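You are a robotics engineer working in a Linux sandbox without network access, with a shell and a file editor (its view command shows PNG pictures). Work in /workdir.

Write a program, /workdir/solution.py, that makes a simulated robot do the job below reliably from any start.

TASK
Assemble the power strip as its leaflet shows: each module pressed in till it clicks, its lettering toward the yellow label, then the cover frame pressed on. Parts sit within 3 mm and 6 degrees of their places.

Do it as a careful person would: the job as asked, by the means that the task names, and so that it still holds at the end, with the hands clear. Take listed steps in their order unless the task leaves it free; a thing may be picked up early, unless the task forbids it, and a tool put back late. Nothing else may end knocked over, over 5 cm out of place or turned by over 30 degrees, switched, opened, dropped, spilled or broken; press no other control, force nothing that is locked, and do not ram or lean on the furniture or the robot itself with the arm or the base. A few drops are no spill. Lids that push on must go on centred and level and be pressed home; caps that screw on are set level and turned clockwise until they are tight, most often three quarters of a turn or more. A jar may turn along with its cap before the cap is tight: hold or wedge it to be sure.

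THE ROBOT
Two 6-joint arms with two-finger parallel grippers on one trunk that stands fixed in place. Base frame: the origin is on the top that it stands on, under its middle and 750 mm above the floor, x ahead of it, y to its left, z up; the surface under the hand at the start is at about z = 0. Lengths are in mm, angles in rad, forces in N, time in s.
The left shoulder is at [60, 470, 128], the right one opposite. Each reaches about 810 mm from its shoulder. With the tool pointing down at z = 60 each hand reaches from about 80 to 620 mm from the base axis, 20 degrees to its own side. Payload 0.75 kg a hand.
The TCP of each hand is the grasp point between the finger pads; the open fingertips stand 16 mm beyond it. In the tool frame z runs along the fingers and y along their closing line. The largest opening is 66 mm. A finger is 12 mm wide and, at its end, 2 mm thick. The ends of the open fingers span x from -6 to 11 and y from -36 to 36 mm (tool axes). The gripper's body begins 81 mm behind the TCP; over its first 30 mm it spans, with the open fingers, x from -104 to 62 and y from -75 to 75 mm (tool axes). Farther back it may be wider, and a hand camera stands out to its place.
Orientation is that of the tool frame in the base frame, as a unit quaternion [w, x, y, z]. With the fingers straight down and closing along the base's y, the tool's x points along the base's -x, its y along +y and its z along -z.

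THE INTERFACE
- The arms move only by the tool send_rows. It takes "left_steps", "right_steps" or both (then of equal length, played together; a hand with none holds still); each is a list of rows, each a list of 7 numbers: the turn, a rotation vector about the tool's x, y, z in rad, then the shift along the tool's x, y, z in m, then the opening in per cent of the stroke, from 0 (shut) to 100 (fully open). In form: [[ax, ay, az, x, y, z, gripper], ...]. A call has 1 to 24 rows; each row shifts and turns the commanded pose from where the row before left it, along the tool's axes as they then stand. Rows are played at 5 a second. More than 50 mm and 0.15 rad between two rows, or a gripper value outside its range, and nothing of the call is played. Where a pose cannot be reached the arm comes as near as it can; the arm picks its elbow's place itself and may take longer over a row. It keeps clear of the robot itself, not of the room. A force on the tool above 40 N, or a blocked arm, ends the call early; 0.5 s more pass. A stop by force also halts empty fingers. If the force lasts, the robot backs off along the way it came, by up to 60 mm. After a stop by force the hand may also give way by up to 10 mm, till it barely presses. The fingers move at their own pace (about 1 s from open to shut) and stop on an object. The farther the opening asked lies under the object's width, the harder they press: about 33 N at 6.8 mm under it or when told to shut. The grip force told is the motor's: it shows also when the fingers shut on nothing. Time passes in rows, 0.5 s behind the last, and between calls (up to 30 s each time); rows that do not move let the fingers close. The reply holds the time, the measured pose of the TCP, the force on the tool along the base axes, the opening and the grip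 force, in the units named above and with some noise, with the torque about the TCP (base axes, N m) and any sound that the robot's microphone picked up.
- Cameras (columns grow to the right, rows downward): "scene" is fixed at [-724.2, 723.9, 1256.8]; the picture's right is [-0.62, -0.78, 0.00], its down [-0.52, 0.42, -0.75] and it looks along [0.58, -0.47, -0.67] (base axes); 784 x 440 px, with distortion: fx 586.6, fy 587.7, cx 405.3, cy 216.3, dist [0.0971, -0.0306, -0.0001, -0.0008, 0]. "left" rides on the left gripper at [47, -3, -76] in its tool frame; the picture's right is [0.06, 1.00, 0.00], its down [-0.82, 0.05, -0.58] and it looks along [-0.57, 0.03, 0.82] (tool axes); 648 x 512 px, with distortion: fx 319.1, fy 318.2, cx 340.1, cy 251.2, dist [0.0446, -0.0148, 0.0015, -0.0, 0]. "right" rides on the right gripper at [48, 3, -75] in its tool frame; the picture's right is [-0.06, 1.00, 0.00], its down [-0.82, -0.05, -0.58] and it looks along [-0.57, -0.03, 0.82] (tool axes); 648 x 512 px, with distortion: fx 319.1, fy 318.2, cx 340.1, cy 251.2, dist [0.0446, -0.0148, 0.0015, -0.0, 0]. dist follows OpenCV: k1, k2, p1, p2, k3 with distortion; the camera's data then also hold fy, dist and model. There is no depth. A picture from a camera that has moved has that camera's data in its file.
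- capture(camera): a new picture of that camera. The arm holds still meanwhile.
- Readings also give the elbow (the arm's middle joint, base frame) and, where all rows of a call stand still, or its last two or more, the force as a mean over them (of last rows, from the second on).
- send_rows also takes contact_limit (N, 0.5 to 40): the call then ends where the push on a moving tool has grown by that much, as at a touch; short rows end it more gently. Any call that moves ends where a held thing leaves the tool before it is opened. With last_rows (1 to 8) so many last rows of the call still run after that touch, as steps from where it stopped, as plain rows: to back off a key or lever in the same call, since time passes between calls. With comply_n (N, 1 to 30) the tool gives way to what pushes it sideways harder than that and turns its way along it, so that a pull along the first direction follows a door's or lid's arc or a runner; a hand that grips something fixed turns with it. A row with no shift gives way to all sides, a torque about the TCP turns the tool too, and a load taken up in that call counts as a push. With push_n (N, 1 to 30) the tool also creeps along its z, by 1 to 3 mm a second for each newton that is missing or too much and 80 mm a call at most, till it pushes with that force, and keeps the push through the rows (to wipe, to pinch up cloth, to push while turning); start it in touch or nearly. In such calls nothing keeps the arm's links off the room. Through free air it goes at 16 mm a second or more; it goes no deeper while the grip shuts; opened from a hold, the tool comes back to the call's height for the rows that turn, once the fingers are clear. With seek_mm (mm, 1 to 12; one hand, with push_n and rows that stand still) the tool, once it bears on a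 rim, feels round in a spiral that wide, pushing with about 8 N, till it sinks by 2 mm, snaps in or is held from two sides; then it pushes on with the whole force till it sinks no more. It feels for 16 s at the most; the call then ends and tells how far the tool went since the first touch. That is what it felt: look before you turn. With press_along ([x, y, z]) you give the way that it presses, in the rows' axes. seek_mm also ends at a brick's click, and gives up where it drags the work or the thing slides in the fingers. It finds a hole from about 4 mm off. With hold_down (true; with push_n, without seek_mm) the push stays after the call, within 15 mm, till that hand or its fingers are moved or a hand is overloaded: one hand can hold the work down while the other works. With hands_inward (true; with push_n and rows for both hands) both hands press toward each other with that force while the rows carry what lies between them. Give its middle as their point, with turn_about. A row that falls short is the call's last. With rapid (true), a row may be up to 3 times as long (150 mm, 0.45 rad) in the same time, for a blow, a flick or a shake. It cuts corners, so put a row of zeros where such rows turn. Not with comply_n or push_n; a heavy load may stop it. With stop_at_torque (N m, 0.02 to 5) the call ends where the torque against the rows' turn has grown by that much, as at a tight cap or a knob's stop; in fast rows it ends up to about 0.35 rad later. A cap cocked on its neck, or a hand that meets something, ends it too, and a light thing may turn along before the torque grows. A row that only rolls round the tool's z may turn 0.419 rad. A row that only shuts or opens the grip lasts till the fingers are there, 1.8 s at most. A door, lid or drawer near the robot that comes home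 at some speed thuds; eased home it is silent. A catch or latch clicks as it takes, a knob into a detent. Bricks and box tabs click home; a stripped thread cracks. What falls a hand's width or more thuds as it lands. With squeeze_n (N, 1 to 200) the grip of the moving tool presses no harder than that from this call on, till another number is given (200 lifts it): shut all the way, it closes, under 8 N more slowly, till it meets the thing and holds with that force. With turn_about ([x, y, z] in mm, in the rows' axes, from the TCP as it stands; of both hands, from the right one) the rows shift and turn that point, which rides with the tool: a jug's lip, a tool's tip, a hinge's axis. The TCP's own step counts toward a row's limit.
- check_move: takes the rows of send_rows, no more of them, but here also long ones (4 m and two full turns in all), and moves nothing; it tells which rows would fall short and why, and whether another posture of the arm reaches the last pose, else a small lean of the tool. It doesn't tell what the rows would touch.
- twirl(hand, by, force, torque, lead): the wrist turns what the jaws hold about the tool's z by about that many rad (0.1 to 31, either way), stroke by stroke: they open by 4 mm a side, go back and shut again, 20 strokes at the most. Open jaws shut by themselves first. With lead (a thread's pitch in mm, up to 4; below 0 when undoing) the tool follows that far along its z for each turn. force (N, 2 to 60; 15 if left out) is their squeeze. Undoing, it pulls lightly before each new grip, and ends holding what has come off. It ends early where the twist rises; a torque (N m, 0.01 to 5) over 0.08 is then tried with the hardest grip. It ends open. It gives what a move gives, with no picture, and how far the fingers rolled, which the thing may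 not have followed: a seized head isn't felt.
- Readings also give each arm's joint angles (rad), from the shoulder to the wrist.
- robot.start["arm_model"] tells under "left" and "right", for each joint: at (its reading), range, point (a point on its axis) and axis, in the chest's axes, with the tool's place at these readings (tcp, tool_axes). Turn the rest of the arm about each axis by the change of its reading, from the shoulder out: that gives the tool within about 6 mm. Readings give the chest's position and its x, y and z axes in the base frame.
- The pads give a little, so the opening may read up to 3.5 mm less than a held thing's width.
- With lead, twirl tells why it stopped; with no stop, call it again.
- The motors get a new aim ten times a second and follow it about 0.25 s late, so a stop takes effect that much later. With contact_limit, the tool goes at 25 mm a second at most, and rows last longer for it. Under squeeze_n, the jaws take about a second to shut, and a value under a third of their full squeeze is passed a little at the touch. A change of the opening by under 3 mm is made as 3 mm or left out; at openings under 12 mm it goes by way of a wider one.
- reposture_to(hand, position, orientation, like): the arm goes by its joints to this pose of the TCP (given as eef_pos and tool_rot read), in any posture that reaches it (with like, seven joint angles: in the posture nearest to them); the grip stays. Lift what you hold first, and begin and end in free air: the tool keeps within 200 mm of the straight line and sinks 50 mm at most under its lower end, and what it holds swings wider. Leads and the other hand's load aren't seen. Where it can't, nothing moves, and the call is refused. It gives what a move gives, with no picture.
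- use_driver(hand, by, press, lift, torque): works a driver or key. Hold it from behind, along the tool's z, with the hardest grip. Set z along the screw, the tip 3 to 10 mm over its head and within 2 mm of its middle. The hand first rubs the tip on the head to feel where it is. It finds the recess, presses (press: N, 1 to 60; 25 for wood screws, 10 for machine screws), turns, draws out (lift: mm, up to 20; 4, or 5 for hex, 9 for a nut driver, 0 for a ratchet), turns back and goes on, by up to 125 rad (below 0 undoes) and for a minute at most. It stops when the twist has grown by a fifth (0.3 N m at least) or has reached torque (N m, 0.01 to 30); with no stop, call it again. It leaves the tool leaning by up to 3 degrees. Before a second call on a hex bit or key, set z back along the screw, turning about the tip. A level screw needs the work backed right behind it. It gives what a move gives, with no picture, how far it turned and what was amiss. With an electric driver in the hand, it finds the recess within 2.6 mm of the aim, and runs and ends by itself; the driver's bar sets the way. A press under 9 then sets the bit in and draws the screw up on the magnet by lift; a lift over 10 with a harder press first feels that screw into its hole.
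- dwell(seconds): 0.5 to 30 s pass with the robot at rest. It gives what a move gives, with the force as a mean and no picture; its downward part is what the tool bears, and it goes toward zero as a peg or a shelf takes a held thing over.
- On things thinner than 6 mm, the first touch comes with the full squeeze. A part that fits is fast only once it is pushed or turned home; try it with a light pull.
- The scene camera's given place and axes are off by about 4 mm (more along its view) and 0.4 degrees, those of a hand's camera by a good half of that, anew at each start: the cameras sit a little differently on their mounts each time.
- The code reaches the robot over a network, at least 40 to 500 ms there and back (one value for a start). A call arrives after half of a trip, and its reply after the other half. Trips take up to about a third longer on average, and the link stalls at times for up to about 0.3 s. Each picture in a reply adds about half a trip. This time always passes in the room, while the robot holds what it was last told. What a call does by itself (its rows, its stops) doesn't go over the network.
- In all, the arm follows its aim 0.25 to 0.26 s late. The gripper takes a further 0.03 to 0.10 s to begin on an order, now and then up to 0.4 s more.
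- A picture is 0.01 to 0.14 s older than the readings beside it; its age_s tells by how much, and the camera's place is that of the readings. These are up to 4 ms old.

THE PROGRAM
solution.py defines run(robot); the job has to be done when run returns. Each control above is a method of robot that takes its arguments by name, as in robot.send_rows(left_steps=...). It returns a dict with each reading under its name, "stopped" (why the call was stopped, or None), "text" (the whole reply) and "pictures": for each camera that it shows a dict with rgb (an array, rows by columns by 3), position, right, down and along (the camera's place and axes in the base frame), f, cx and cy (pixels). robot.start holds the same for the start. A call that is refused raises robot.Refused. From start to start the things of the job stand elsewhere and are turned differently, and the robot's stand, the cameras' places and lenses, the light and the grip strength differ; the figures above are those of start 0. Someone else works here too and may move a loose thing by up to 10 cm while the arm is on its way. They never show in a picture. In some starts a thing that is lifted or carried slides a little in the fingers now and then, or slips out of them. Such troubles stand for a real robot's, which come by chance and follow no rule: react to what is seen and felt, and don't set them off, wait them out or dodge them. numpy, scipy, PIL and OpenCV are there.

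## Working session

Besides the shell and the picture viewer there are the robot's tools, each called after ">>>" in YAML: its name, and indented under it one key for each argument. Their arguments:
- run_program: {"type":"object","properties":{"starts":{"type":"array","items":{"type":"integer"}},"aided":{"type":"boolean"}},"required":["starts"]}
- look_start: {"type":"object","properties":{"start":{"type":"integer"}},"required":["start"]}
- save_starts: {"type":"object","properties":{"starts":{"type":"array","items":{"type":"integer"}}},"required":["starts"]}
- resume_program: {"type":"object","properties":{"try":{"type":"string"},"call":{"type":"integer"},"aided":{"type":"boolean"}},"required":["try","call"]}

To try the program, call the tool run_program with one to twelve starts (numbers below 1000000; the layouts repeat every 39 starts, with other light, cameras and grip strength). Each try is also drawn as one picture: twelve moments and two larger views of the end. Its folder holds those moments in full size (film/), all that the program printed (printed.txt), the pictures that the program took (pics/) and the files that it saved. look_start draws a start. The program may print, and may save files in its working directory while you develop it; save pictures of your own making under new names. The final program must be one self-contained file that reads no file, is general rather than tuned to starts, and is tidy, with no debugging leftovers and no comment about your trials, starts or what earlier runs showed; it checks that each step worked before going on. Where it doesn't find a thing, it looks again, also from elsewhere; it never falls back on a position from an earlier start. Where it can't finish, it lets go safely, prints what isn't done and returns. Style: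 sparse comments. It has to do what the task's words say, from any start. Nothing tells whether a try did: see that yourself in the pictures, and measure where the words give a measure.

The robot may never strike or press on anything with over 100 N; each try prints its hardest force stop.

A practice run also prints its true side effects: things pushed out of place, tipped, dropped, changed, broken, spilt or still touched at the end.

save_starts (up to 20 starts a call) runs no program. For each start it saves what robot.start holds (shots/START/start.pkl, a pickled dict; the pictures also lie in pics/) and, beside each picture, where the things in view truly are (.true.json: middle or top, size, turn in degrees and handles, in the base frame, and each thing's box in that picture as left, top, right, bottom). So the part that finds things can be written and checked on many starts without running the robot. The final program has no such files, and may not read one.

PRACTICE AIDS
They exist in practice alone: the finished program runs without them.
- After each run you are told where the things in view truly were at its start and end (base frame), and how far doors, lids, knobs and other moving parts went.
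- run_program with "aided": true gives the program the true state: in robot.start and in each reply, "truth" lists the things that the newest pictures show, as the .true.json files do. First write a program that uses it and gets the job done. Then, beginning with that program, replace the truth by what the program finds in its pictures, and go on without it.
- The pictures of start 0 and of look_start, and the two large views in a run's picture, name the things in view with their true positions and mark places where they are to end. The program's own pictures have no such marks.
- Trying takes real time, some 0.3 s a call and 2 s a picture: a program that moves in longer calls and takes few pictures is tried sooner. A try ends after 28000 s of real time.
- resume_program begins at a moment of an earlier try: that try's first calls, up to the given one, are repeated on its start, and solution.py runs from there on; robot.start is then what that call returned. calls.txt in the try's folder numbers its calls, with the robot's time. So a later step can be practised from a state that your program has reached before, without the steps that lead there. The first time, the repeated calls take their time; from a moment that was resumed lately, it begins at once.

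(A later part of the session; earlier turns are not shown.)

```bash
cd /workdir; cat src/f_find.py src/h_world.py
```

```text
CELL = 3.0
PLAN_X, PLAN_Y = np.meshgrid(np.arange(-180, 700, CELL), np.arange(-660, 660, CELL), indexing='ij')
LOOSE = spread(4, 15)
LYING = [EYE, turn('y', 90), turn('x', 90)]


@functools.cache
def symmetries(kind):
    """The turns that leave the part's outline as it is."""
    if kind not in ORDER:
        return [EYE, turn('z', 180)]
    return [turn('x', a) @ turn('z', b) for a in (0, 180) for b in range(0, 360, 180 if kind == 'blue' else 90)]


def turned_like(kind, where, other):
    """Of the poses with the same outline as that one, the one turned most like the other."""
    return min((where @ way for way in symmetries(kind)), key=lambda T: angle(inv(T) @ other))


def from_above(view, camera, height):
    """The table as the view shows it on the plan's grid: 1 for bare, -1 for covered, 0 for unseen."""
    points = apply(inv(camera), np.dstack([PLAN_X, PLAN_Y, np.full_like(PLAN_X, height)]))
    shown = view.shows(points) & (np.linalg.norm(points, axis=2) < 2 * (camera[2, 3] - height))
    return (2 * view.sample(view.tones['table'], view.project(points)) - 1).astype(np.float32) * shown


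def best_match(plan, zones, yaws, span):
    """Where the plan best fits zones: functions of a thing's x and y, with their signs and weights."""
    rows, columns = np.nonzero(plan)
    if not len(rows):
        return 0, EYE
    crop = np.s_[rows.min():rows.max() + 1, columns.min():columns.max() + 1]
    gx, gy = np.mgrid[-span:span + 1:CELL, -span:span + 1:CELL]
    best = 0, EYE
    for yaw in yaws:
        c, s = np.cos(np.radians(yaw)), np.sin(np.radians(yaw))
        score = 1
        for zone, sign, weight in zones:
            kernel = zone(c * gx + s * gy, c * gy - s * gx).astype(np.float32)
            response = cv2.filter2D(plan[crop], -1, kernel * (sign / kernel.sum()), borderType=cv2.BORDER_CONSTANT)
            score = score * np.maximum(response, 0) ** weight
        score = cv2.blur(score, (3, 3))
        at = np.unravel_index(score.argmax(), score.shape)
        if score[at] > best[0]:
            best = score[at], shift(PLAN_X[crop][at], PLAN_Y[crop][at], 0) @ turn('z', yaw)
    return best


def within(x, y, length, width):
    return (abs(x) <= length / 2) & (abs(y) <= width / 2)


STRIP_ZONES = {
    'housing': [(lambda x, y: within(x, y, 254, 62), -1, 1),
                (lambda x, y: within(x, y, 320, 116) & ~within(x, y, 262, 74), 1, 1)],
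    'cover': [(lambda x, y: within(x, y, 250, 59) & ~within(x, y, 232, 43), -1, 1),
              (lambda x, y: within(x, y, 290, 90) & ~within(x, y, 258, 68), 1, 0.5),
              (lambda x, y: within(x, y, 220, 26), 1, 0.5)]}


def find_strip(view, camera, kind, model, others=()):
    """The fit of the housing or the cover where the view best shows such a bar; None if it shows none."""
    height = SIZE[kind][2] / 2
    score, where = best_match(from_above(view, camera, height), STRIP_ZONES[kind], range(0, 180, 5), 171)
    if score < 0.08:
        return None
    fits = []
    for scale in (1.0, 0.95, 1.05):
        seen = inv(camera) @ raised(where, height)
        seen[:3, 3] *= scale
        for _ in range(3):
            fit = view.track(model, seen, LOOSE, 14, others)
            fits.append(view.track(model, fit.seen, LOOSE, 0, others))
            seen = fits[-1].seen @ turn('z', 180)
        if max(fit.quality for fit in fits) > 0.85:
            break
    return max(fits, key=lambda fit: fit.merit)


def find_leaflet(plan):
    """The middle of the leaflet's foot, a long straight edge of the bare table that faces the robot."""
    half = LEAFLET_WIDTH / 2
    zones = [(lambda x, y: within(x - 45, y, 90, LEAFLET_WIDTH), -1, 1),
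             (lambda x, y: within(x - 9, y, 18, LEAFLET_WIDTH), -1, 1),
             (lambda x, y: within(x + 10, y, 18, LEAFLET_WIDTH), 1, 1),
             (lambda x, y: within(x - 20, abs(y) - half - 16, 80, 30), 1, 0.3)]
    return best_match(plan * (PLAN_X > 150), zones, range(-30, 31), 264)


def outline(view, kind, seen, only=slice(None)):
    points = corners(np.array(SIZE[kind]) - 0.8)[only]
    return cv2.convexHull(view.project(apply(seen, points)).astype(np.float32))[:, 0]


def fill(shape, polygon):
    return cv2.fillConvexPoly(np.zeros(shape, np.uint8), np.round(polygon * 8).astype(np.int32), 1, shift=3) > 0


def find_modules(view, camera, kind, taken=(), others=()):
    """Fits for the blobs of the module's colour that lie on the table; taken: outlines to pass over."""
    mask = (view.tones[kind] > 0.5) & (view.mask == 0)
    for polygon in taken:
        mask &= ~fill(mask.shape, polygon)
    pixel = view.focal[0] / camera[2, 3]

    def disc(mm):
        return cv2.getStructuringElement(cv2.MORPH_ELLIPSE, (int(mm * pixel) | 1,) * 2)

    mask = cv2.morphologyEx(mask.astype(np.uint8), cv2.MORPH_CLOSE, disc(3))
    cv2.drawContours(mask, [c for c in cv2.findContours(mask, cv2.RETR_LIST, cv2.CHAIN_APPROX_SIMPLE)[0]
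                            if cv2.contourArea(c) < (15 * pixel) ** 2], -1, 1, -1)
    count, labels, stats, centres = cv2.connectedComponentsWithStats(cv2.morphologyEx(mask, cv2.MORPH_OPEN, disc(11)))
    fits = []
    for k in range(1, count):
        x, y, w, h, area = stats[k]
        depth = apply(inv(camera), view.onto_plane(camera, centres[k], 13))[0, 2]
        if not (250 < area * (depth / view.focal[0]) ** 2 < 5000 and depth < 2 * camera[2, 3]):
            continue
        pad = int(14 * pixel)
        origin = np.maximum([x - pad, y - pad], 0)
        crop = np.s_[origin[1]:y + h + pad, origin[0]:x + w + pad]
        blob, shown = labels[crop] == k, view.mask[crop] == 0
        rim = shown & (cv2.dilate(blob.astype(np.uint8), disc(22)) > cv2.dilate(blob.astype(np.uint8), disc(7)))
        if not rim.any() or view.tones['table'][crop][rim].mean() < 0.35:
            continue
        guesses = []
        for lying, yaw, whole in itertools.product(LYING, range(0, 180, 10), {True, kind != 'white'}):
            where = resting(kind, turn('z', yaw) @ lying)
            where[:3, 3] = view.onto_plane(camera, centres[k], where[2, 3])[0]
            polygon = outline(view, kind, inv(camera) @ where, whole | (apply(lying, corners(1))[:, 2] > 0))
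            moments = cv2.moments(polygon)
            offset = centres[k] - np.array([moments['m10'], moments['m01']]) / moments['m00']
            drawn = fill(blob.shape, polygon + offset - origin) & shown
            where[:3, 3] = view.onto_plane(camera, centres[k] + offset, where[2, 3])[0]
            guesses.append(((drawn & blob).sum() / (drawn | blob).sum(), (up_axis(where), whole), where))
        guesses.sort(key=lambda guess: guess[0])
        for overlap, (axis, _), where in {guess[1]: guess for guess in guesses}.values():
            if overlap > max(0.62, guesses[-1][0] - 0.1):
                fits.append(view.track(BLANKS[kind], inv(camera) @ where, spread(2, 10), 6, others, axis))
    return fits


def find_face(view, kind, seen, others=()):
    """How well the module shows its marks, and its fit turned that way; (0, None) if no face is in sight."""
    fits = [view.track(MODELS[kind], seen @ way, spread(1.5, 4), 0, others) for way in symmetries(kind)
            if view.face_match(kind, seen @ way) is not None]
    return max([(0, None)] + [(view.face_match(kind, fit.seen) or 0, fit) for fit in fits], key=lambda trial: trial[0])


def blocks(kind):
    """The boxes (centre, size) that a part is made of."""
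    if kind in ORDER:
        return [(np.zeros(3), np.array(SIZE[kind]))]
    return [((a + b) / 2, b - a) for a, b in strip_model(kind).solids]


def shadow(kind, where, eye, span):
    """The part as it shows from the eye on the plane through its middle; the sides of a pale part count less."""
    image = np.zeros((2 * span + 1,) * 2, np.float32)
    upward = [corners(1)[:, k] * where[2, k] > 0.25 for k in range(3)]
    for only, weight in [(slice(None), 1 if kind in ('orange', 'blue') else 0.3)] + [(u, 1) for u in upward if u.any()]:
        for centre, size in blocks(kind):
            rays = apply(where, centre + corners(size)[only]) - eye
            points = (eye + rays * (where[2, 3] - eye[2]) / rays[:, 2:] - where[:3, 3])[:, 1::-1] / CELL + span
            cv2.fillConvexPoly(image, cv2.convexHull(np.rint(points * 8).astype(np.int32)), weight, shift=3)
    return image


def match_shadows(clues, kind, middle, turns, reach):
    """For each turn, the score and the pose near the middle at which the part best covers the clues of all views."""
    span = int(np.linalg.norm(SIZE[kind]) * 0.65 / CELL)
    wide = span + int((reach + 30) / CELL)
    plane = middle + CELL * np.moveaxis(np.mgrid[-wide:wide + 1, -wide:wide + 1, :1][..., 0], 0, -1)
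    spots = np.mgrid[-reach:reach + 1:CELL, -reach:reach + 1:CELL, 6:70:5].reshape(3, -1).T + middle * [1, 1, 0]
    scores = np.zeros((len(turns), len(spots)), np.float32)
    for view, clue in clues:
        eye, points = view.camera[:3, 3], apply(inv(view.camera), plane)
        plan = view.sample(clue, view.project(points)) * view.shows(points)
        cells = (eye + (spots - eye) * (middle[2] - eye[2]) / (spots[:, 2:] - eye[2]) - middle)[:, :2] / CELL
        cells = tuple(np.clip(np.rint(cells).astype(int) + wide - span, 0, 2 * (wide - span)).T)
        for score, way in zip(scores, turns):
            score += cv2.matchTemplate(plan, shadow(kind, shift(*middle) @ way, eye, span), cv2.TM_CCORR)[cells]
    for score, way in zip(scores, turns):
        score[spots[:, 2] < abs(way[2, :3]) @ SIZE[kind] / 2 - 5] = -np.inf
    return [(score.max(), shift(*spots[score.argmax()]) @ way) for score, way in zip(scores, turns)]


def find_strays(clues, kind, near):
    """Likely poses of a part that may lie anyhow, on or against other things.

    clues: views, each with a picture that is 1 where the part's colour is unexplained and -1 where it is absent.
    """
    def best(middle, turns, reach):
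        return sorted(match_shadows(clues, kind, np.r_[middle[:2], 36], turns, reach), key=lambda match: -match[0])

    step = 15 if kind in ORDER else 4
    score, rough = best(near, [turn('z', yaw) for yaw in range(0, 180, step)], 150)[0]
    if score < 20:
        return []
    if kind in ORDER:
        level, yaws, pitches, rolls = EYE, range(0, 360, 15), range(0, 91, 15), range(-75, 91, 15)
    else:
        level, yaws, pitches, rolls = pose(rough[:3, :3]), np.arange(-6, 7, 3), range(-20, 21, 5), range(-45, 46, 15)
        yaws = np.r_[yaws, yaws + 180]
    turns = [level @ turn('z', a) @ turn('y', b) @ turn('x', c) for a, b, c in itertools.product(yaws, pitches, rolls)]
    found = []
    for _, where in best(rough[:3, 3], turns, 24):
        if all(angle(inv(other @ way) @ where) > 1.4 * step for other in found for way in symmetries(kind)):
            found.append(where)
            if len(found) == 12:
                break
    return found


class Part:
    """A part lies on the table (mark), rides on a carrier (an arm or the housing), or is missing."""

    def __init__(self, kind):
        self.kind, self.size, self.name = kind, SIZE[kind], kind + ' module' * (kind in ORDER)
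        self.mark = self.carrier = self.offset = self.last_seen = self.taken_with = None
        self.faced, self.fallen, self.filled = kind not in ORDER, False, ()

    @property
    def missing(self):
        return self.mark is None and self.carrier is None

    @property
    def pose(self):
        if self.carrier is None:
            return self.mark.pose if self.mark else self.last_seen
        return (self.carrier.tool if isinstance(self.carrier, Arm) else self.carrier.pose) @ self.offset

    @property
    def model(self):
        if self.kind in ORDER:
            return (MODELS if self.faced else BLANKS)[self.kind]
        return strip_model(self.kind, self.filled)

    def ride(self, carrier, offset):
        self.mark, self.carrier, self.offset = None, carrier, offset

    def lose(self):
        self.last_seen, self.fallen = self.pose, self.fallen or self.carrier is not None
        self.mark = self.carrier = None
        self.faced = self.kind not in ORDER


def grounded(view, kind, seen):
    """The resting pose on the line of sight to what was seen."""
    camera = view.camera
    T = camera @ seen
    height = resting(kind, T)[2, 3]
    T[:3, 3] = camera[:3, 3] + (T[:3, 3] - camera[:3, 3]) * (height - camera[2, 3]) / (T[2, 3] - camera[2, 3])
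    return resting(kind, T)


def located(view, part, fit):
    return grounded(view, part.kind, fit.seen) if part.kind in ORDER and part.mark else view.camera @ fit.seen


def on_table(kind, where):
    rest = resting(kind, where)
    return distance(rest, where) < 5 and angle(inv(rest) @ where) < (8 if kind in ORDER else 2)


def looks_like(view, kind, seen, flat=True):
    """Whether the part's colour shows where it is taken to be."""
    if kind in ORDER:
        inside = fill(view.mask.shape, outline(view, kind, seen)) & (view.mask == 0)
        return inside.any() and view.tones[kind][inside].mean() > 0.3
    x, y, z = np.array(SIZE[kind]) / 2
    bare = []
    for lines in ((4 - y, y - 4), (-6, 6)):
        points = apply(seen, [(a, b, z) for a in np.linspace(4 - x, x - 4, 60) for b in lines])
        points = view.project(points[view.shows(points)])
        bare.append(view.sample(view.tones['table'], points).mean() if len(points) else np.nan)
    return bare[0] < 0.5 and (not flat or (bare[1] > 0.35) == (kind == 'cover'))


class World:
    """What is known of the table, kept up to date from the hand cameras' views."""

    def __init__(self, arms):
        self.arms, self.landmarks, self.leaflet = arms, [], None
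        self.housing, self.cover = Part('housing'), Part('cover')
        self.modules = [Part(kind) for kind, _ in BAYS]
        self.parts, self.seated = [self.housing, self.cover] + self.modules, []

    def lay(self, part, where):
        part.mark, part.carrier = Landmark(part.kind, where), None
        self.landmarks = [mark for mark in self.landmarks if mark.sightings] + [part.mark]

    def placed(self):
        return [part for part in self.parts if not part.missing
                and not (part.carrier is self.housing and self.housing.missing)]

    def load(self, arm):
        return next((part for part in self.parts if part.carrier is arm), None)

    def fitted(self):
        return [part for part in self.parts if part.carrier is self.housing]

    def loose(self, bay):
        """The parts that may yet go to that place."""
        kind = 'cover' if bay is None else BAYS[bay][0]
        return [part for part in self.parts if part.kind == kind and part not in self.seated]

    def lodged(self, part, bay):
        """Whether the part has entered its place the right way round, so that a press will take it home."""
        if part.carrier is not self.housing or not part.faced:
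            return False
        error = inv(seat(bay)) @ part.offset
        return np.hypot(*error[:2, 3]) < 4 and error[2, 3] < entry(bay)[1] + 5 and angle(error) < 12

    def fix(self, part, bay):
        part.ride(self.housing, seat(bay))
        self.seated.append(part)
        if bay is not None:
            self.housing.filled += (bay,)

    def solids(self, *left_out):
        feet = [shift(325, y, 0) for y in (-400, 0, 400)] if self.leaflet is None else [self.leaflet]
        return (robot_solids(self.arms) + [leaflet_solid(foot) for foot in feet]
                + [Solid(part.pose, part.size) for part in self.placed()
                   if part not in left_out and not isinstance(part.carrier, Arm)])

    def hiding(self, camera, part):
        """The boxes, in the camera's frame, that may hide the part."""
        boxes = [(other.pose @ shift(*centre), size) for other in self.placed() for centre, size in blocks(other.kind)
                 if other is not part and not (part is self.housing and other in self.seated)]
        if self.leaflet is not None:
            solid = leaflet_solid(self.leaflet)
            boxes.append((inv(solid.inverse), 2 * solid.half))
        return [(inv(camera) @ where, size) for where, size in boxes]

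    def in_view(self, view, part, where):
        seen = inv(view.camera) @ where
        share = len(view.visible(part.model, seen, self.hiding(view.camera, part))) \
            / max(part.model.facing(inv(seen)[:3, 3]).sum(), 1)
        needed = 0.2 if part.kind not in ORDER else 0.6 if on_table(part.kind, where) else 0.35
        return share > needed and distance(seen, EYE) < 560

    def confirm(self, view, part, where, closely=False):
        """The part's fit if the view shows it at about that place, else None."""
        others, expected = self.hiding(view.camera, part), inv(view.camera) @ where
        flat = on_table(part.kind, where)
        doubt = spread((0.8, 0.8, 3), (6, 6, 2.5), where) if flat else spread(4, 4)

        def best(shifts, reaches):
            return max((view.track(part.model, expected @ shift(x, 0, z), doubt, r, others, up_axis(where))
                        for x, z in shifts for r in reaches), key=lambda fit: fit.merit)

        if not closely:
            fit = best([(0, 0)], (0, 6))
        elif part.kind in ORDER:
            fit = best([(0, 0), (0, -4), (0, 4)], (0, 6, 20))
        else:
            # The walls and the bays look alike, so a fit may be a wall or a bay off.
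            fit = best([(x, 0) for x in (0, -3, 3, -6, 6)], (0, 20))
            if fit.quality < 0.75 and best([(x, 0) for x in (-46, -23, 23, 46)], [20]).quality > fit.quality + 0.15:
                return None
        found = view.camera @ fit.seen
        lean = np.degrees(np.arccos(min(found[2, :3] @ where[2, :3], 1)))
        sound = (fit.quality > 0.5 and fit.count > 30 and lean < (14 if not flat else 9 if part.kind in ORDER else 4)
                 and abs(found[2, 3] - where[2, 3]) < 4 + 0.04 * distance(expected, EYE)
                 and looks_like(view, part.kind, fit.seen, flat))
        return fit if sound else None

    def place(self, part, where):
        """Take the part to lie there, on the table or else on something."""
        if on_table(part.kind, where) or part is self.housing:
            self.lay(part, where)
        else:
            part.ride(self.housing, inv(self.housing.pose) @ where)

    def note(self, view, part, fit, closely=False):
        """Take in a sighting. One from close by that disagrees tells that the part was nudged."""
        where = located(view, part, fit)
        if not part.mark:
            part.offset = inv(self.housing.pose) @ where
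            return
        nudged = closely and distance(where, part.pose) > (5.5 if part.kind in ORDER else 2.5)
        if nudged or angle(inv(where) @ part.pose) > 15:
            self.lay(part, where)
        part.mark.add(view, fit)

    def recognise(self, view, part, fit):
        """The fit, turned the way round that the view shows the part to lie."""
        others = self.hiding(view.camera, part)
        if part.kind in ORDER:
            score, marked = find_face(view, part.kind, fit.seen, others)
            if score > 0.55:
                part.faced = True
                return marked
            if score < 0.35 and view.face_match(part.kind, fit.seen) is not None:
                # The side taken for the face is blank.
                part.faced = False
                return view.track(part.model, fit.seen @ turn('x', 180), spread(1.5, 4), 0, others)
            return fit
        turned = view.track(part.model, fit.seen @ turn('z', 180), spread(2, 6), 0, others)
        return turned if turned.quality > fit.quality + 0.1 and not part.filled else fit

    def see(self, view, wanted=None):
        """Update the loose parts that the view shows; gives their fits."""
        fits = {}
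        for part in self.placed():
            if part in self.seated or part.carrier in self.arms:
                continue
            if part is wanted or self.in_view(view, part, part.pose):
                fit = self.confirm(view, part, part.pose, part is wanted)
                if fit:
                    check = part is wanted or (part.mark and not part.faced)
                    fits[part] = self.recognise(view, part, fit) if check else fit
        for part in [part for part in fits if part.mark]:
            self.note(view, part, fits[part], wanted is not None and part in (wanted, wanted.carrier))
        calibrate(self.arms, self.landmarks)
        if wanted in fits and not wanted.mark:
            self.note(view, wanted, fits[wanted])
        return fits

    def review(self, views):
        """Give up the loose parts that the views should show and don't, then search for all that are missing."""
        shown = set().union(*(self.see(view) for view in views))
        for part in self.placed():
            if part not in shown and part not in self.seated and part.carrier not in self.arms:
                if sum(self.in_view(view, part, part.pose) for view in views) > 1:
                    part.lose()
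        self.search(views)

    def clue(self, view, kind):
        """1 where the picture has the part's colour and no known thing explains it, -1 where it hasn't."""
        kinds = (kind,) if kind in ('orange', 'blue') else ('white', 'cover')
        boxes = [(part.pose @ shift(*centre), size + 2) for part in self.placed() if part.kind in kinds
                 for centre, size in blocks(part.kind)]
        if 'white' in kinds and self.leaflet is not None:
            solid = leaflet_solid(self.leaflet)
            boxes.append((inv(solid.inverse), 2 * solid.half))
        clue = 2 * view.tones['pale' if 'white' in kinds else kind] - 1
        for where, size in boxes:
            points = apply(inv(view.camera) @ where, load_spheres(EYE, size)[:, :3])
            points = view.project(points[(points[:, 2] > 20) & (abs(points[:, :2]).max(1) < 1.4 * points[:, 2])])
            if len(points) > 2:
                known = fill(clue.shape, cv2.convexHull(points.astype(np.float32))[:, 0])
                clue[known] = np.minimum(clue[known], 0)
        return clue.astype(np.float32)

    def strays(self, views, part):
        """Places where the views may show the missing part, however it has fallen."""
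        places = []
        for where in find_strays([(view, self.clue(view, part.kind)) for view in views], part.kind, part.last_seen[:3, 3]):
            for view in [view for view in views if self.in_view(view, part, where)][:3]:
                seen, others = inv(view.camera) @ where, self.hiding(view.camera, part)
                for reach in (10, 4, 0):
                    fit = view.track(part.model, seen, spread(8, 5), reach, others, up_axis(where))
                    seen = fit.seen
                if fit.quality > 0.5:
                    flat = on_table(part.kind, view.camera @ seen)
                    places.append(grounded(view, part.kind, seen) if flat else view.camera @ seen)
        return places

    def candidates(self, view, part):
        """Places where the view may show the missing part."""
        camera, others = view.camera, self.hiding(view.camera, part)
        if part.kind not in ORDER:
            fit = find_strip(view, camera, part.kind, part.model, others)
            fits = [fit] if fit else []
        else:
            known = [other for other in self.placed() if other.kind == part.kind]
            taken = [outline(view, part.kind, inv(camera) @ other.pose) for other in known
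                     if apply(inv(camera), other.pose[:3, 3])[2] > 40]
            fits = find_modules(view, camera, part.kind, taken, others)
        places = [grounded(view, part.kind, fit.seen) for fit in fits if fit.quality > 0.5]
        if part.kind not in ORDER:
            places += [where @ turn('z', 180) for where in places]
        return places

    def search(self, views):
        """Find the missing parts: of the places that one view suggests, the one that all views bear out best."""
        for kind in ['housing', 'cover'] + ORDER:
            missing = [part for part in self.parts if part.kind == kind and part.missing]
            if not missing:
                continue
            first = max(missing, key=lambda part: part.fallen)
            suggested = [where for view in views for where in self.candidates(view, first)]
            if first.fallen and len(views) > 1 and not self.housing.missing:
                suggested += self.strays(views, first)
            places, rated = [], []
            for where in suggested:
                if not any(distance(where, other) < 2.5 and angle(inv(where) @ other) < 2 for other in places):
                    places.append(where)
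            for where in places:
                shown = [view for view in views if self.in_view(view, first, where)]
                fits = [(view, self.confirm(view, first, where)) for view in shown]
                fits = [(view, fit) for view, fit in fits if fit]
                if len(fits) > first.fallen:
                    merit = sum((fit.quality - 0.45) * fit.count ** 0.5 for _, fit in fits)
                    rated.append((merit * len(fits) / len(shown), where, fits))
            for _, where, fits in sorted(rated, key=lambda entry: -entry[0]):
                if missing and self.has_room(missing[0], where):
                    self.adopt(missing.pop(0), where, fits)

    def adopt(self, part, where, fits):
        if not on_table(part.kind, where):
            where = fuse(part.kind, where, fits)
        self.place(part, where)
        if part.mark:
            for view, fit in fits:
                part.mark.add(view, fit)
            calibrate(self.arms, self.landmarks)
        for view, fit in sorted(fits, key=lambda entry: distance(entry[1].seen, EYE)):
            if not part.faced:
                turned = turned_like(part.kind, part.pose, view.camera @ self.recognise(view, part, fit).seen)
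                if part.faced and angle(inv(turned) @ part.pose) > 15:
                    self.place(part, turned)

    def has_room(self, part, where):
        if part.kind == 'cover' and not on_table(part.kind, where):
            return True
        points = apply(where, corners(np.array(part.size) * [0.6, 0.3, 0]))
        depth = 0 if on_table(part.kind, where) else 10
        return all(solid.distance(np.vstack([points, where[:3, 3]])).min() > -depth for solid in self.solids(part)
                   if self.leaflet is not None or solid.bound < 200)

    def get_bearings(self, views):
        """A first calibration from the housing and the cover, then the leaflet's place."""
        for part in (self.housing, self.cover):
            found = [(view, find_strip(view, view.camera, part.kind, part.model)) for view in views]
            found = [(view, fit, view.camera @ fit.seen) for view, fit in found
                     if fit and fit.quality > 0.7 and looks_like(view, part.kind, fit.seen)]
            groups = [[(view, fit) for view, fit, other in found if distance(where, other) < 90
                       and angle(inv(where) @ other) < 15] for _, _, where in found]
            if groups:
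                group = max(groups, key=lambda group: sum((fit.quality - 0.6) * fit.count for _, fit in group))
                self.lay(part, group[0][0].camera @ group[0][1].seen)
                for view, fit in group:
                    part.mark.add(view, fit)
                calibrate(self.arms, self.landmarks, 6)
                part.lose()
        plans = np.array([from_above(view, view.camera, 0) for view in views])
        self.bare = plans.sum(0) / np.maximum((plans != 0).sum(0), 1).astype(np.float32)
        score, foot = find_leaflet(self.bare)
        if score > 0.1:
            self.leaflet = foot
```

```bash
cd /workdir; cat src/j_job.py
```

```text
# Poses for a look round: x, y toward the arm's own side, z, yaw, tilt. The last is where an arm waits.
SURVEY = [(220, 160, 270, 75, 20), (140, 80, 270, 0, 20), (260, 280, 270, -90, 20),
          (340, 240, 270, -165, 20), (180, 360, 270, 0, 20)]
PRESS_FORCES = (14, 18, 22, 26, 29, 32, 34, 36, 38, 42, 46)
MAX_STEPS, MAX_FAILURES = 36, 9


class Hands:
    """The moves that the job is made of."""

    def __init__(self, robot):
        self.arms = [Arm(robot, side) for side in ('left', 'right')]
        self.world = World(self.arms)
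        self.variation = itertools.cycle((0, 1, -1))

    def move(self, arm, postures, touch=False):
        stopped = arm.follow(postures, touch)
        if stopped:
            arm.trouble.append(postures[-1])
            raise Failed(f'the {arm.side} arm {stopped}')

    def descend(self, arm, target, heights, touch=False, way=UP):
        """Come down on the target by stages, each making up for the last one's error."""
        for height in heights:
            self.move(arm, arm.line(shift(*np.multiply(way, height)) @ target, 4 if touch else 10), touch)

    def touch_down(self, arm, target, heights, force):
        for height in heights:
            self.descend(arm, target, [height], touch=True)
            if arm.force[2] > force:
                break

    def rise(self, arm, height):
        """Go straight up, as far as the arm can."""
        postures = arm.line(raised(arm.tool, height), 15)
        reached = np.cumprod(arm.allows(postures)).astype(bool)
        if reached.any():
            self.move(arm, postures[reached])

    def swing_to(self, arm, target):
        spheres, part = hand_spheres(arm.gap), self.world.load(arm)
        if part:
            spheres = np.vstack([spheres, load_spheres(part.offset, part.size)])
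        route = find_route(arm, arm.posture(target), spheres, self.world.solids())
        if route is None:
            arm.trouble.append(arm.posture(target))
            raise Failed(f'the {arm.side} arm has no clear way')
        for q in route:
            self.move(arm, arm.swing(q))

    @staticmethod
    def survey_pose(arm, k, aside=0):
        x, y, z, yaw, tilt = SURVEY[k]
        return pointing_down(x, (y + 45 * aside) * arm.sign, z, (yaw + 25 * aside) * arm.sign, tilt)

    def park(self, arm):
        if distance(arm.tool, self.survey_pose(arm, -1)) > 40:
            self.swing_to(arm, self.survey_pose(arm, -1))

    def travel(self, arm, target):
        self.park(self.arms[1 - self.arms.index(arm)])
        self.swing_to(arm, target)

    def look_round(self):
        """Views of the whole table, from other places than the time before."""
        views, aside = [], next(self.variation)
        for arm in self.arms:
            if not self.world.load(arm):
                arm.set_gap(STROKE)
                for tool in (self.survey_pose(arm, k, aside) for k in range(len(SURVEY))):
                    if not aside or arm.allows(arm.posture(tool)):
                        self.travel(arm, tool)
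                        views.append(arm.look())
        return views

    def look_at(self, point, earlier, facing=None, distances=(170, 240)):
        """A list with a view of the point from another place than the earlier ones, if there is such a place."""
        plan = plan_look(self.world, point, facing, [view.camera[:3, 3] for view in earlier], distances)
        if plan is None:
            return []
        arm, tool = plan
        arm.set_gap(STROKE)
        self.travel(arm, tool)
        return [arm.look()]

    def survey(self):
        for arm in self.arms:
            self.move(arm, arm.line(shift(min(300 - arm.tool[0, 3], 0), 0, 0) @ arm.tool, 40))
            self.park(arm)
        views = self.look_round()
        for arm in self.arms:
            mounts = (fit_mount(view) for view in views if view.arm is arm)
            arm.mount = next((mount for mount in mounts if mount is not None), arm.mount)
        for view in views:
            view.mask_fingers(inv(view.arm.mount), view.gap)
        self.world.get_bearings(views)
        self.world.search(views)
        return True

    def find(self, part):
        """Look for a missing part: near where it was, then all over the table."""
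        views = []
        for _ in range(0 if part.last_seen is None else 3):
            views += self.look_at(np.r_[part.last_seen[:2, 3], 48], views, distances=(240, 300))
            if len(views) > part.fallen:
                self.world.review(views)
            if not part.missing:
                return
        self.world.review(views + self.look_round())
        if part.missing:
            part.fallen = part is not self.world.housing
            raise Failed(f'the {part.name} is not to be found')

    def inspect(self, part):
        """Look closely at a module till it is clear which way round it lies, or which side is hidden."""
        views = []
        for _ in range(3):
            where = part.pose
            if views and where[:3, 2] @ views[-1].camera[:3, 2] < 0:
                where = where @ turn('x', 180)
            facing = where[:3, 2] if up_axis(where) != 2 else where[:3, 2] * np.sign(where[2, 2])
            for view in self.look_at(where[:3, 3], views, facing):
                views.append(view)
                if part not in self.world.see(view, part):
                    part.lose()
                    self.world.search(views)
            if part.missing:
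                raise Failed(f'the {part.name} is not where it was')
            if part.faced:
                return

    def sight(self, view, part):
        """Where the view shows the part to be; fails unless that is about where it was."""
        expected, fit = part.pose, self.world.see(view, part).get(part)
        if not fit:
            view.arm.trouble.append(view.q)
            part.lose()
            raise Failed(f'the {part.name} is not where it was')
        where = located(view, part, fit)
        if distance(where, expected) > 12 or angle(inv(where) @ expected) > 15:
            raise Failed(f'the {part.name} has moved')
        return where

    def pick(self, arm, part, grasp):
        target = part.pose @ grasp
        way = UP - target[2, 1] * target[:3, 1]
        arm.set_gap(open_gap(part.kind, grasp))
        self.travel(arm, raised(target, HOVER))
        self.descend(arm, self.sight(arm.look(), part) @ grasp, [24], way=way)
        where = self.sight(arm.look(), part)
        self.descend(arm, where @ grasp, [16, 6, 0], way=way)
        arm.set_gap(0)
        if abs(arm.gap + 1.5 - grip_width(part.kind, grasp)) > 3:
            arm.trouble.append(arm.q)
            arm.set_gap(open_gap(part.kind, grasp))
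            raise Failed(f'the fingers missed the {part.name}')
        part.ride(arm, inv(arm.tool) @ where)
        part.taken_with, part.fallen = arm.tool, False
        self.rise(arm, HOVER + 8)
        if not self.check_hold(arm.look(), part) or bite(part) < 4:
            arm.trouble.append(arm.q)
            self.set_down(arm, part, where)
            raise Failed(f'the {part.name} sits badly in the fingers')

    def check_hold(self, view, part):
        """See how the part sits in the fingers; False if the picture doesn't tell."""
        arm, others, down = view.arm, self.world.hiding(view.camera, part), -view.arm.tool[2, :3]

        def best(swings, reaches, degrees):
            doubt = spread((0.7, degrees, 0.7), (2, 0.5, 2), part.offset)
            starts = [inv(arm.mount) @ shift(*TIP + down * slide) @ turn('y', swing) @ shift(*-TIP) @ part.offset
                      for slide in (0, 3, 6, 10) for swing in swings]
            fits = [view.track(part.model, seen, doubt, reach, others) for seen in starts for reach in reaches]
            return max(fits, key=lambda fit: fit.quality - 0.01 * distance(arm.mount @ fit.seen, part.offset))

        fit = best([0], (0, 8), 0.5)
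        if fit.quality < 0.6:
            turned = best(range(-24, 25, 8), [14], 4)
            fit = turned if turned.quality > fit.quality + 0.15 else fit
        if fit.quality < 0.45:
            return False
        part.offset = arm.mount @ turned_like(part.kind, fit.seen, self.world.recognise(view, part, fit).seen)
        return True

    @staticmethod
    def release(arm, part):
        arm.set_gap(min(grip_width(part.kind, inv(part.offset)) + 14, STROKE))

    def put(self, arm, part, place):
        self.travel(arm, raised(place @ inv(part.offset), HOVER))
        self.check_hold(arm.look(), part)
        self.set_down(arm, part, place)

    def set_down(self, arm, part, place):
        place = turned_like(part.kind, place, part.pose)
        target = place @ inv(part.offset)
        self.descend(arm, target, [24, 14])
        self.touch_down(arm, target, (6, 0), arm.force[2] + 12)
        self.release(arm, part)
        self.world.place(part, place)
        self.rise(arm, HOVER + 8)

    def aim(self, arm, part, bay):
        """The tool pose that has the held part on its seat, from one picture of both."""
        view, before = arm.look(), part.offset
        if not self.check_hold(view, part):
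            arm.trouble.append(arm.q)
            raise Failed(f'the {part.name} is not to be seen in the fingers')
        if angle(inv(before) @ part.offset) > 10:
            raise Failed(f'the {part.name} has turned in the fingers')
        return self.sight(view, self.world.housing) @ seat(bay) @ inv(part.offset)

    def insert(self, arm, part, bay):
        """Lower the held part into its bay, or the cover over the modules, and let go."""
        housing, (rim, catch) = self.world.housing, entry(bay)
        self.travel(arm, raised(housing.pose @ seat(bay) @ inv(part.offset), HOVER + 6))
        self.descend(arm, self.aim(arm, part, bay), [rim + 18, rim + 11])
        for _ in range(4):
            target = self.aim(arm, part, bay)
            self.descend(arm, target, [rim + 6, rim + 3])
            self.descend(arm, target, [catch], touch=True)
            self.aim(arm, part, bay)
            if (inv(housing.pose @ seat(bay)) @ part.pose)[2, 3] < rim - 2.5:
                break
            self.rise(arm, 16)
            self.descend(arm, target, [rim + 11])
        else:
            arm.trouble.append(arm.q)
            raise Failed(f'the {part.name} does not go in')
        self.release(arm, part)
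        part.ride(housing, shift(0, 0, catch) @ seat(bay))
        self.rise(arm, 35)

    def press(self, part, bay, attempt):
        """Press on the part; True if it clicks home."""
        world, gap = self.world, 49 if bay is None else 0
        spot = world.housing.pose @ pressing_spot(part, bay, attempt)
        arm, tool = plan_press(world, spot, gap)
        arm.set_gap(STROKE)
        self.travel(arm, raised(tool, HOVER))
        self.sight(arm.look(), part)
        tool = world.housing.pose @ pressing_spot(part, bay, attempt) @ inv(spot) @ tool
        if not world.lodged(part, bay):
            raise Failed(f'the {part.name} does not sit in its place')
        arm.set_gap(gap)
        self.descend(arm, tool, [20, 13])
        clicks = arm.clicks
        self.touch_down(arm, tool, range(8, -8, -3), 9)
        for force in PRESS_FORCES:
            if arm.clicks > clicks or arm.bear(force):
                break
        home = arm.clicks > clicks and (arm.tool - tool)[2, 3] < 3.5
        if not home:
            arm.trouble.append(arm.q)
        self.rise(arm, 50)
        return home


class Job(Hands):
    def fetch(self, parts, goal):
        """Pick up the part that is in the way, or else the one that is easiest to bring to the goal."""
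        parts = [part for part in parts if part.carrier is self.world.housing] or parts
        for part in parts:
            if not part.faced:
                self.inspect(part)
        _, step, part = min(((*plan_move(self.world, part, goal), part) for part in parts), key=lambda plan: plan[0])
        if step is None:
            part.lose()
            raise Failed(f'no hand can take the {part.name}')
        self.pick(step[0], part, step[1])

    def deliver(self, part, bay, goal):
        """Insert the held part, or set it down where it can be taken in a better way."""
        arm, step = part.carrier, plan_move(self.world, part, goal)[1]
        if step is None:
            self.put(arm, part, part.taken_with @ part.offset)
        elif step[2] is not None:
            self.put(arm, part, step[2])
        else:
            self.insert(arm, part, bay)

    def push_home(self, part, bay):
        """True once the part has clicked, or is seen to lie on its seat after the hardest presses."""
        if any(self.press(part, bay, attempt) for attempt in range(3)):
            return True
        for view in self.look_at(part.pose[:3, 3], []):
            self.sight(view, part)
        return distance(part.offset, seat(bay)) < 2.5

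    def advance(self, bay):
        """Take the work on that bay, or on the cover (None), one step further; True once it is done."""
        world = self.world
        if world.housing.missing:
            self.find(world.housing)
        parts, goal = world.loose(bay), raised(world.housing.pose @ seat(bay), 6)
        for part in parts:
            if part.carrier in self.arms:
                self.deliver(part, bay, goal)
                return False
            if world.lodged(part, bay) and self.push_home(part, bay):
                world.fix(part, bay)
                return True
        missing = [part for part in parts if part.missing]
        if missing:
            self.find(missing[0])
        else:
            self.fetch(parts, goal)
        return False

    def recover(self, doubt):
        """After a failed step: feel whether the hands still hold their parts, and lift them clear.

        With doubt, a hand that cannot get its part in has the housing looked for anew.
        """
        for arm in self.arms:
            part = self.world.load(arm)
            if part:
                arm.set_gap(0)
                if arm.gap < 12:
                    part.lose()
                elif doubt:
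                    self.world.housing.lose()
            if arm.tool[2, 3] < 90:
                self.rise(arm, 100 - arm.tool[2, 3])

    def withdraw(self):
        """Put back whatever is still held and take the hands away."""
        for arm in self.arms:
            part = self.world.load(arm)
            if part:
                self.put(arm, part, part.taken_with @ part.offset)
        for arm in self.arms:
            self.park(arm)
            arm.set_gap(STROKE)
        return True

    def persist(self, step, *arguments):
        """Repeat a step till it tells that it is done, recovering from what goes wrong on the way."""
        failures, shaken = [], False
        for _ in range(MAX_STEPS):
            try:
                if shaken:
                    self.recover(len(failures) % 3 == 0)
                shaken = False
                if step(*arguments):
                    return
            except (Failed, np.linalg.LinAlgError) as error:
                failures.append(error)
                shaken = True
                if len(failures) == MAX_FAILURES:
                    break
        raise Failed(failures[-1] if failures else 'it took too many steps')


def run(robot):
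    job = Job(robot)
    to_do = sorted(range(len(BAYS)), key=lambda bay: ORDER.index(BAYS[bay][0])) + [None]
    try:
        job.persist(job.survey)
        while to_do:
            job.persist(job.advance, to_do[0])
            to_do.pop(0)
        print('The power strip is assembled.')
    except Failed as error:
        names = ['the cover frame' if bay is None else f'the {BAYS[bay][0]} module of bay {bay + 1}' for bay in to_do]
        print(f'Gave up: {error}. Not done: {", ".join(names)}.')
    try:
        job.persist(job.withdraw)
    except Failed as error:
        print(f'The hands are not clear: {error}.')
```

```bash
cd /workdir; cat src/d_arm.py src/e_space.py src/g_calibrate.py
```

```text
UPPER_ARM, FOREARM, HAND = np.array([59.5, 0.0, 300.0]), 300.0, 199.6
JOINT_LOW = np.array([-3.0, -1.75, 0.56, -2.9, 0.3, -2.92])
JOINT_HIGH = np.array([3.0, 1.18, 2.9, 2.9, 2.1, 2.92])
HALF_SLACK = np.array([1.5, 11, 7, 2.5, 2.5, 2.5]) / 1000
STIFFNESS = np.array([300, 340, 360, 80, 150, 30])  # N m per rad
RESOLUTION = np.array([1.2, 1.2, 1.5, 2.5, 2.5, 2.5]) / 1000


def spins(axis, angles):
    i, j = (axis + 1) % 3, (axis + 2) % 3
    T = np.zeros(np.shape(angles) + (4, 4)) + EYE
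    T[..., i, i] = T[..., j, j] = np.cos(angles)
    T[..., j, i] = np.sin(angles)
    T[..., i, j] = -T[..., j, i]
    return T


class Linkage:
    """An arm's kinematics, for one posture or many at once."""
    AXES = (2, 1, 1, 2, 1, 2)

    def __init__(self, shoulder):
        self.shoulder = np.array(shoulder, float)
        self.links = [shift(*shoulder), EYE, shift(*UPPER_ARM), shift(0, 0, FOREARM), EYE, EYE]

    def frames(self, q):
        frames, T = [], EYE
        for k, axis in enumerate(self.AXES):
            T = T @ self.links[k] @ spins(axis, np.asarray(q)[..., k])
            frames.append(T)
        return frames + [T @ shift(0, 0, HAND)]

    def forward(self, q):
        return self.frames(q)[-1]

    def inverse(self, tool):
        w = tool[..., :3, 3] - HAND * tool[..., :3, 2] - self.shoulder
        upper, kink = np.linalg.norm(UPPER_ARM), np.arctan2(UPPER_ARM[0], UPPER_ARM[2])
        bend = np.arccos(np.clip(((w * w).sum(-1) - upper ** 2 - FOREARM ** 2) / (2 * upper * FOREARM), -1, 1))
        swing = np.arctan2(w[..., 1], w[..., 0])
        lean = (np.arctan2(np.hypot(w[..., 0], w[..., 1]), w[..., 2])
                - np.arctan2(FOREARM * np.sin(bend), upper + FOREARM * np.cos(bend)))
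        M = spins(1, -lean - bend) @ spins(2, -swing) @ tool
        return np.stack([swing, lean - kink, bend + kink, np.arctan2(M[..., 1, 2], M[..., 0, 2]),
                         np.arccos(np.clip(M[..., 2, 2], -1, 1)), np.arctan2(M[..., 2, 1], -M[..., 2, 0])], -1)

    def twists(self, q):
        """Each joint's motion (turn, shift) in the base frame."""
        frames = self.frames(q)
        axes = np.array([T[:3, axis] for T, axis in zip(frames, self.AXES)])
        return np.c_[axes, np.cross([T[:3, 3] for T in frames[:6]], axes)].T


class Arm:
    """One arm. q are its readings; adding the offsets gives the true joint angles."""

    def __init__(self, robot, side):
        start = robot.start
        self.robot, self.side, self.sign = robot, side, 1 if side == 'left' else -1
        self.linkage = Linkage(np.add(start['chest position'], start['arm_model'][side]['point'][1]))
        self.offsets, self.lag, self.opening = np.zeros(6), np.zeros(6), 100.0
        self.clicks, self.trouble = 0, []
        self.read(start)
        self.given_mount = inv(self.linkage.forward(self.q)) @ View(start['pictures'][side]).read
        self.mount = self.given_mount

    def read(self, reply):
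        side = self.side
        self.q = self.linkage.inverse(quaternion_pose(reply[side + '_tool_rot'], reply[side + '_eef_pos']))
        self.gap, self.grip = reply[side + '_finger_gap'], reply[side + '_grip_force']
        self.force = np.array(reply.get(side + '_mean force', reply[side + '_force']))
        self.clicks += len(re.findall('snap|click', ''.join(re.findall('heard:.*', reply['text']))))

    @property
    def tool(self):
        return self.linkage.forward(self.q + self.offsets)

    def posture(self, tool):
        return self.linkage.inverse(tool) - self.offsets

    @staticmethod
    def allows(q):
        return ((q >= JOINT_LOW) & (q <= JOINT_HIGH)).all(-1)

    def send(self, rows):
        for k in range(0, len(rows), 24):
            steps = [[float(v) for v in row] + [self.opening] for row in rows[k:k + 24]]
            try:
                reply = self.robot.send_rows(**{self.side + '_steps': steps})
            except self.robot.Refused as refusal:
                raise Failed(f'a move was refused ({refusal})') from refusal
            self.read(reply)
            if reply['stopped']:
                return reply['stopped']
            if 'out of reach' in reply['text']:
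                return 'fell short'
        return None

    def play(self, aims):
        poses, rows = self.linkage.forward(np.array(aims)), []
        for a, b in zip(poses, poses[1:]):
            v = to_vec(inv(a) @ b)
            parts = int(max(np.linalg.norm(v[:3]) / 0.148, np.linalg.norm(v[3:]) / 49)) + 1
            rows += [np.r_[v[:3], v[3:] @ from_vec(v * k / parts)[:3, :3] / 1000] / parts for k in range(parts)]
        stopped = self.send(rows + [np.zeros(6)] * 2)
        self.lag = np.zeros(6) if stopped else aims[-1] - self.q
        return stopped

    def follow(self, postures, touch=False):
        """Play postures; a joint that reverses is first taken through its slack."""
        path = np.vstack([self.q, postures])
        lag, aims = np.clip(self.lag, -HALF_SLACK, HALF_SLACK), [self.q + self.lag]
        for previous, q in zip(path, path[1:]):
            step = np.where(abs(q - previous) > RESOLUTION / 2, q - previous, path[-1] - path[0])
            lag = np.where(abs(step) > RESOLUTION, np.sign(step) * HALF_SLACK, lag)
            aims.append(q + lag)
        stopped = self.play(aims)
        if not (stopped or touch):
            self.lag = np.where(abs(self.q - path[0]) > 2 * RESOLUTION, lag + np.clip(self.lag - lag, -0.003, 0.003) / 2,
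                                np.clip(self.lag, -HALF_SLACK, HALF_SLACK))
        return stopped

    def bear(self, force):
        """Steer the force on the fingertips toward a purely upward one of that size."""
        twists = self.linkage.twists(self.q)
        levers = (twists[3:].T + np.cross(twists[:3].T, apply(self.linkage.forward(self.q), TIP))) / 1000
        aim = self.q + self.lag
        return self.play([aim, aim + levers @ ((self.force - [0, 0, force]) * [0.6, 0.6, 1]) / STIFFNESS])

    def swing(self, q):
        """The postures on the way to q, all joints moving evenly."""
        samples = self.linkage.forward(np.linspace(self.q, q, 6))
        steps = [to_vec(inv(a) @ b) for a, b in zip(samples, samples[1:])]
        count = int(5 * max(max(np.linalg.norm(v[:3]) / 0.135, np.linalg.norm(v[3:]) / 42) for v in steps)) + 1
        return np.linspace(self.q, q, count + 1)[1:]

    def line(self, target, pace):
        """The postures on a straight way to the tool pose, pace mm apart."""
        start = self.tool
        v = to_vec(inv(start) @ target)
        count = int(max(np.linalg.norm(v[:3]) / 0.1, np.linalg.norm(v[3:]) / pace)) + 1
        return self.posture(np.array([start @ from_vec(v * (k + 1) / count) for k in range(count)]))

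    def set_gap(self, gap):
        self.opening = float(np.clip(100 * gap / STROKE, 0, 100))
        self.play([self.q + self.lag])

    def look(self):
        view = View(self.robot.capture(camera=self.side)['pictures'][self.side])
        view.arm, view.q, view.gap = self, self.q, self.gap
        view.mask_fingers(inv(self.mount), self.gap)
        return view


CLUTTER = 30.0  # routes keep above this height, as things may lie where they are not known to


class Solid:
    """A box, its upright edges rounded by the radius."""

    def __init__(self, where, size, radius=0.0):
        self.inverse, self.half, self.radius = inv(where), np.array(size) / 2, radius
        self.centre, self.bound = where[:3, 3], np.linalg.norm(self.half) + radius

    def distance(self, points):
        d = abs(apply(self.inverse, points)) - self.half
        across = np.linalg.norm(np.maximum(d[..., :2], 0), axis=-1) + np.minimum(d[..., :2].max(-1), 0) - self.radius
        return np.hypot(np.maximum(across, 0), np.maximum(d[..., 2], 0)) + np.minimum(np.maximum(across, d[..., 2]), 0)


def robot_solids(arms):
    """The camera mast and the arms' bases."""
    solids = [Solid(EYE, (0, 0, 130), 52), Solid(EYE, (0, 0, 230), 34),
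              Solid(shift(0, 0, 100) @ turn('y', -18) @ shift(0, 0, 300), (0, 0, 600), 22)]
    for arm in arms:
        base = shift(*arm.linkage.shoulder[:2], 0)
        solids += [Solid(base, (0, 0, 30), 104), Solid(base, (0, 0, 330), 62)]
    return solids


def leaflet_solid(foot):
    """foot: the middle of the leaflet's lower edge, with x pointing behind it."""
    length, thick = np.hypot(LEAFLET_HEIGHT, LEAFLET_LEAN), 120
    face = foot @ turn('y', np.degrees(np.arctan2(LEAFLET_LEAN, LEAFLET_HEIGHT)))
    return Solid(face @ shift(thick / 2 - 3, 0, length / 2), (thick, LEAFLET_WIDTH + 10, length + 6))


def hand_spheres(gap):
    """Rows of x, y, z, radius in the tool frame."""
    spheres = [(45, 0, -92, 28), (-82, 0, -125, 36), (-45, 0, -135, 32)] + [(0, 0, z, 42) for z in (-135, -168, -200)]
    spheres += [(x, y, z, 5) for x in (-25, 25) for y in np.linspace(-75, 75, 7) for z in (-81, -111)]
    for side, up in itertools.product((-1, 1), (0, 5, 11, 18, 26, 36, 47, 60, 72, 85)):
        low, high, outer = max(-2 - 0.37 * up, -28), min(8.5 + 0.27 * up, 28), min(2 + 0.43 * up, 24)
        spheres += [(x, side * (gap / 2 + y), TIP[2] - up, up / 25)
                    for x in (low, high) for y in ((0.1 * up, outer) if up < 20 else (outer,))]
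    return np.array(spheres)


def load_spheres(held, size):
    axes = [np.linspace(-s / 2, s / 2, int(s / 18) + 2) for s in size]
    points = np.array([p for p in itertools.product(*axes) if (abs(np.array(p)) * 2 > np.array(size) - 0.1).sum() > 1])
    return np.c_[apply(held, points), np.zeros(len(points))]


def clearance(arm, postures, spheres, solids, floor=0.0):
    """For each posture, how far hand and forearm stay from the solids and the floor height (60 mm at most)."""
    frames = arm.linkage.frames(np.reshape(postures, (-1, 6)) + arm.offsets)
    tool, elbow = frames[-1], frames[2]
    forearm = np.array([(0, 0, z, 38) for z in np.linspace(0, FOREARM, 8)[:-1]])
    points = np.concatenate([s[:, :3] @ T[:, :3, :3].transpose(0, 2, 1) + T[:, None, :3, 3]
                             for T, s in ((tool, spheres), (elbow, forearm))], 1)
    radii = np.r_[spheres[:, 3], forearm[:, 3]]
    room = np.minimum((points[..., 2] - radii).min(1) - floor, 60.0)
    # The controller keeps the gripper's rail and bracket well off the shoulder.
    ends = tool[:, :2] @ np.array([(0, -75, -96, 1), (0, 75, -96, 1), (-115, 0, -128, 1)]).T
    room = np.minimum(room, np.linalg.norm(ends - arm.linkage.shoulder[:2, None], axis=1).min(1) - 114)
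    for solid in solids:
        near = np.nonzero(((points - solid.centre) ** 2).sum(2) < (solid.bound + radii + 60) ** 2)
        np.minimum.at(room, near[0], solid.distance(points[near]) - radii[near[1]])
    return room


def find_route(arm, goal, spheres, solids, margin=14.0):
    """Postures to swing through to reach the goal, the shortest clear way; None if there is none."""
    start = arm.q
    room = functools.partial(clearance, arm, spheres=spheres, solids=solids, floor=CLUTTER)
    ends = room([start, goal])

    def clear(a, b):
        path = np.linspace(a, b, int(abs(b - a) @ [600, 500, 400, 250, 250, 130] / 20) + 3)
        needed = np.minimum(margin, np.minimum(*(end - 2 + 60 * abs(path - q).sum(1)
                                                 for end, q in zip(ends, (start, goal)))))
        return (room(path) > needed).all()

    if clear(start, goal):
        return [goal]
    tools = [raised(arm.linkage.forward(q + arm.offsets), rise) for q in (start, goal) for rise in (40, 100, 180)]
    stops = [arm.posture(T) for T in tools]
    for x, y, z in itertools.product((150, 230, 310), (-60, 70, 200, 330), (140, 240)):
        stop = arm.posture(pointing_down(x, y * arm.sign, z, 0))
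        stops += [np.r_[stop[:5], roll] for roll in (start[5], goal[5])]
    stops = np.array(stops)
    stops = stops[arm.allows(stops) & (room(stops) > margin)]
    nodes = np.vstack([start, goal, stops])
    cost = (abs(nodes[:, None] - nodes) * [3, 3, 2, 1, 1, 0.5]).sum(2) + 0.5
    checked = set()
    for _ in range(150):
        previous = dijkstra(cost, indices=0, return_predecessors=True)[1]
        if previous[1] < 0:
            break
        chain = [1]
        while chain[0]:
            chain.insert(0, previous[chain[0]])
        for a, b in zip(chain, chain[1:]):
            if (a, b) not in checked and not clear(nodes[a], nodes[b]):
                cost[a, b] = cost[b, a] = np.inf
                break
            checked.add((a, b))
        else:
            return list(nodes[chain[1:]])
    return None


OFFSET_SPREAD = np.radians([1.5, 1.0, 1.0, 2.5, 2.5, 3.0])
PLAY_OF_JOINTS = spread(0.25, 0.6)


def fit_mount(view):
    """Where the camera sits on the hand, from the fingers' outline; None if that is unclear."""
    mask, view.mask = view.mask, np.zeros_like(view.mask)
    fits = [view.track(finger_model(view.gap), inv(shift(0, 0, z) @ view.arm.given_mount), spread(0.3, 3), 28)
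            for z in (0, -4, 4, -8, 8)]
    view.mask = mask
    best = max(fits, key=lambda fit: fit.quality)
    return inv(best.seen) if best.quality > 0.8 else None


def weigh(kind, fit):
    """A fit's information, lessened by the play of the joints and by doubt about its distance."""
    A = adjoint(inv(fit.seen))
    ray = A[:, 3:] @ fit.seen[:3, 3] * (0.012 if kind in ORDER else 0.002)
    doubt = A @ PLAY_OF_JOINTS @ A.T + np.outer(ray, ray) + spread(2, 0.3) * (kind in ORDER)
    return fit.information @ np.linalg.inv(np.eye(6) + doubt @ fit.information)


def fuse(kind, where, fits):
    """The pose near that one which agrees best with the fits from several views."""
    weights = [weigh(kind, fit) for _, fit in fits]
    pull = sum(weight @ to_vec(inv(where) @ view.camera @ fit.seen) for weight, (view, fit) in zip(weights, fits))
    return where @ from_vec(np.linalg.solve(sum(weights) + np.linalg.inv(spread(20, 30)), pull))


class Landmark:
    """A place where a part lies or lay on the table."""

    def __init__(self, kind, where):
        self.kind, self.pose, self.sightings = kind, resting(kind, where), []

    def add(self, view, fit):
        self.sightings.append((view.arm, view.q, fit.seen, weigh(self.kind, fit)))


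def calibrate(arms, landmarks, rounds=2):
    """Adjust the arms' joint offsets and the landmarks till the sightings agree."""
    size = 12 + 3 * len(landmarks)
    prior = np.r_[np.tile(OFFSET_SPREAD ** -2.0, 2), np.tile([1e-2, 1e-6, 1e-6], len(landmarks))]
    for left in range(rounds)[::-1]:
        H = np.diag(prior)
        g = np.r_[-prior[:12] * np.r_[arms[0].offsets, arms[1].offsets], np.zeros(size - 12)]
        for k, mark in enumerate(landmarks):
            to_part = adjoint(inv(mark.pose))
            slide = to_part @ adjoint(shift(*mark.pose[:3, 3]))[:, 2:5]
            for arm, q, seen, weight in mark.sightings:
                error = to_vec(inv(mark.pose) @ arm.linkage.forward(q + arm.offsets) @ arm.mount @ seen)
                J = np.c_[-to_part @ arm.linkage.twists(q + arm.offsets), slide]
                J_weight = J.T @ weight / (1 + error @ weight @ error / (12 * 4 ** max(left - 1, 0)))
                index = np.r_[6 * arms.index(arm) + np.arange(6), 12 + 3 * k + np.arange(3)]
                H[np.ix_(index, index)] += J_weight @ J
                g[index] += J_weight @ error
        step = np.linalg.solve(H, g)
        for k, arm in enumerate(arms):
            arm.offsets = arm.offsets + step[6 * k:6 * k + 6]
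        for mark, (yaw, x, y) in zip(landmarks, step[12:].reshape(-1, 3)):
            mark.pose = pose(spins(2, yaw)[:3, :3] @ mark.pose[:3, :3], mark.pose[:3, 3] + [x, y, 0])
```

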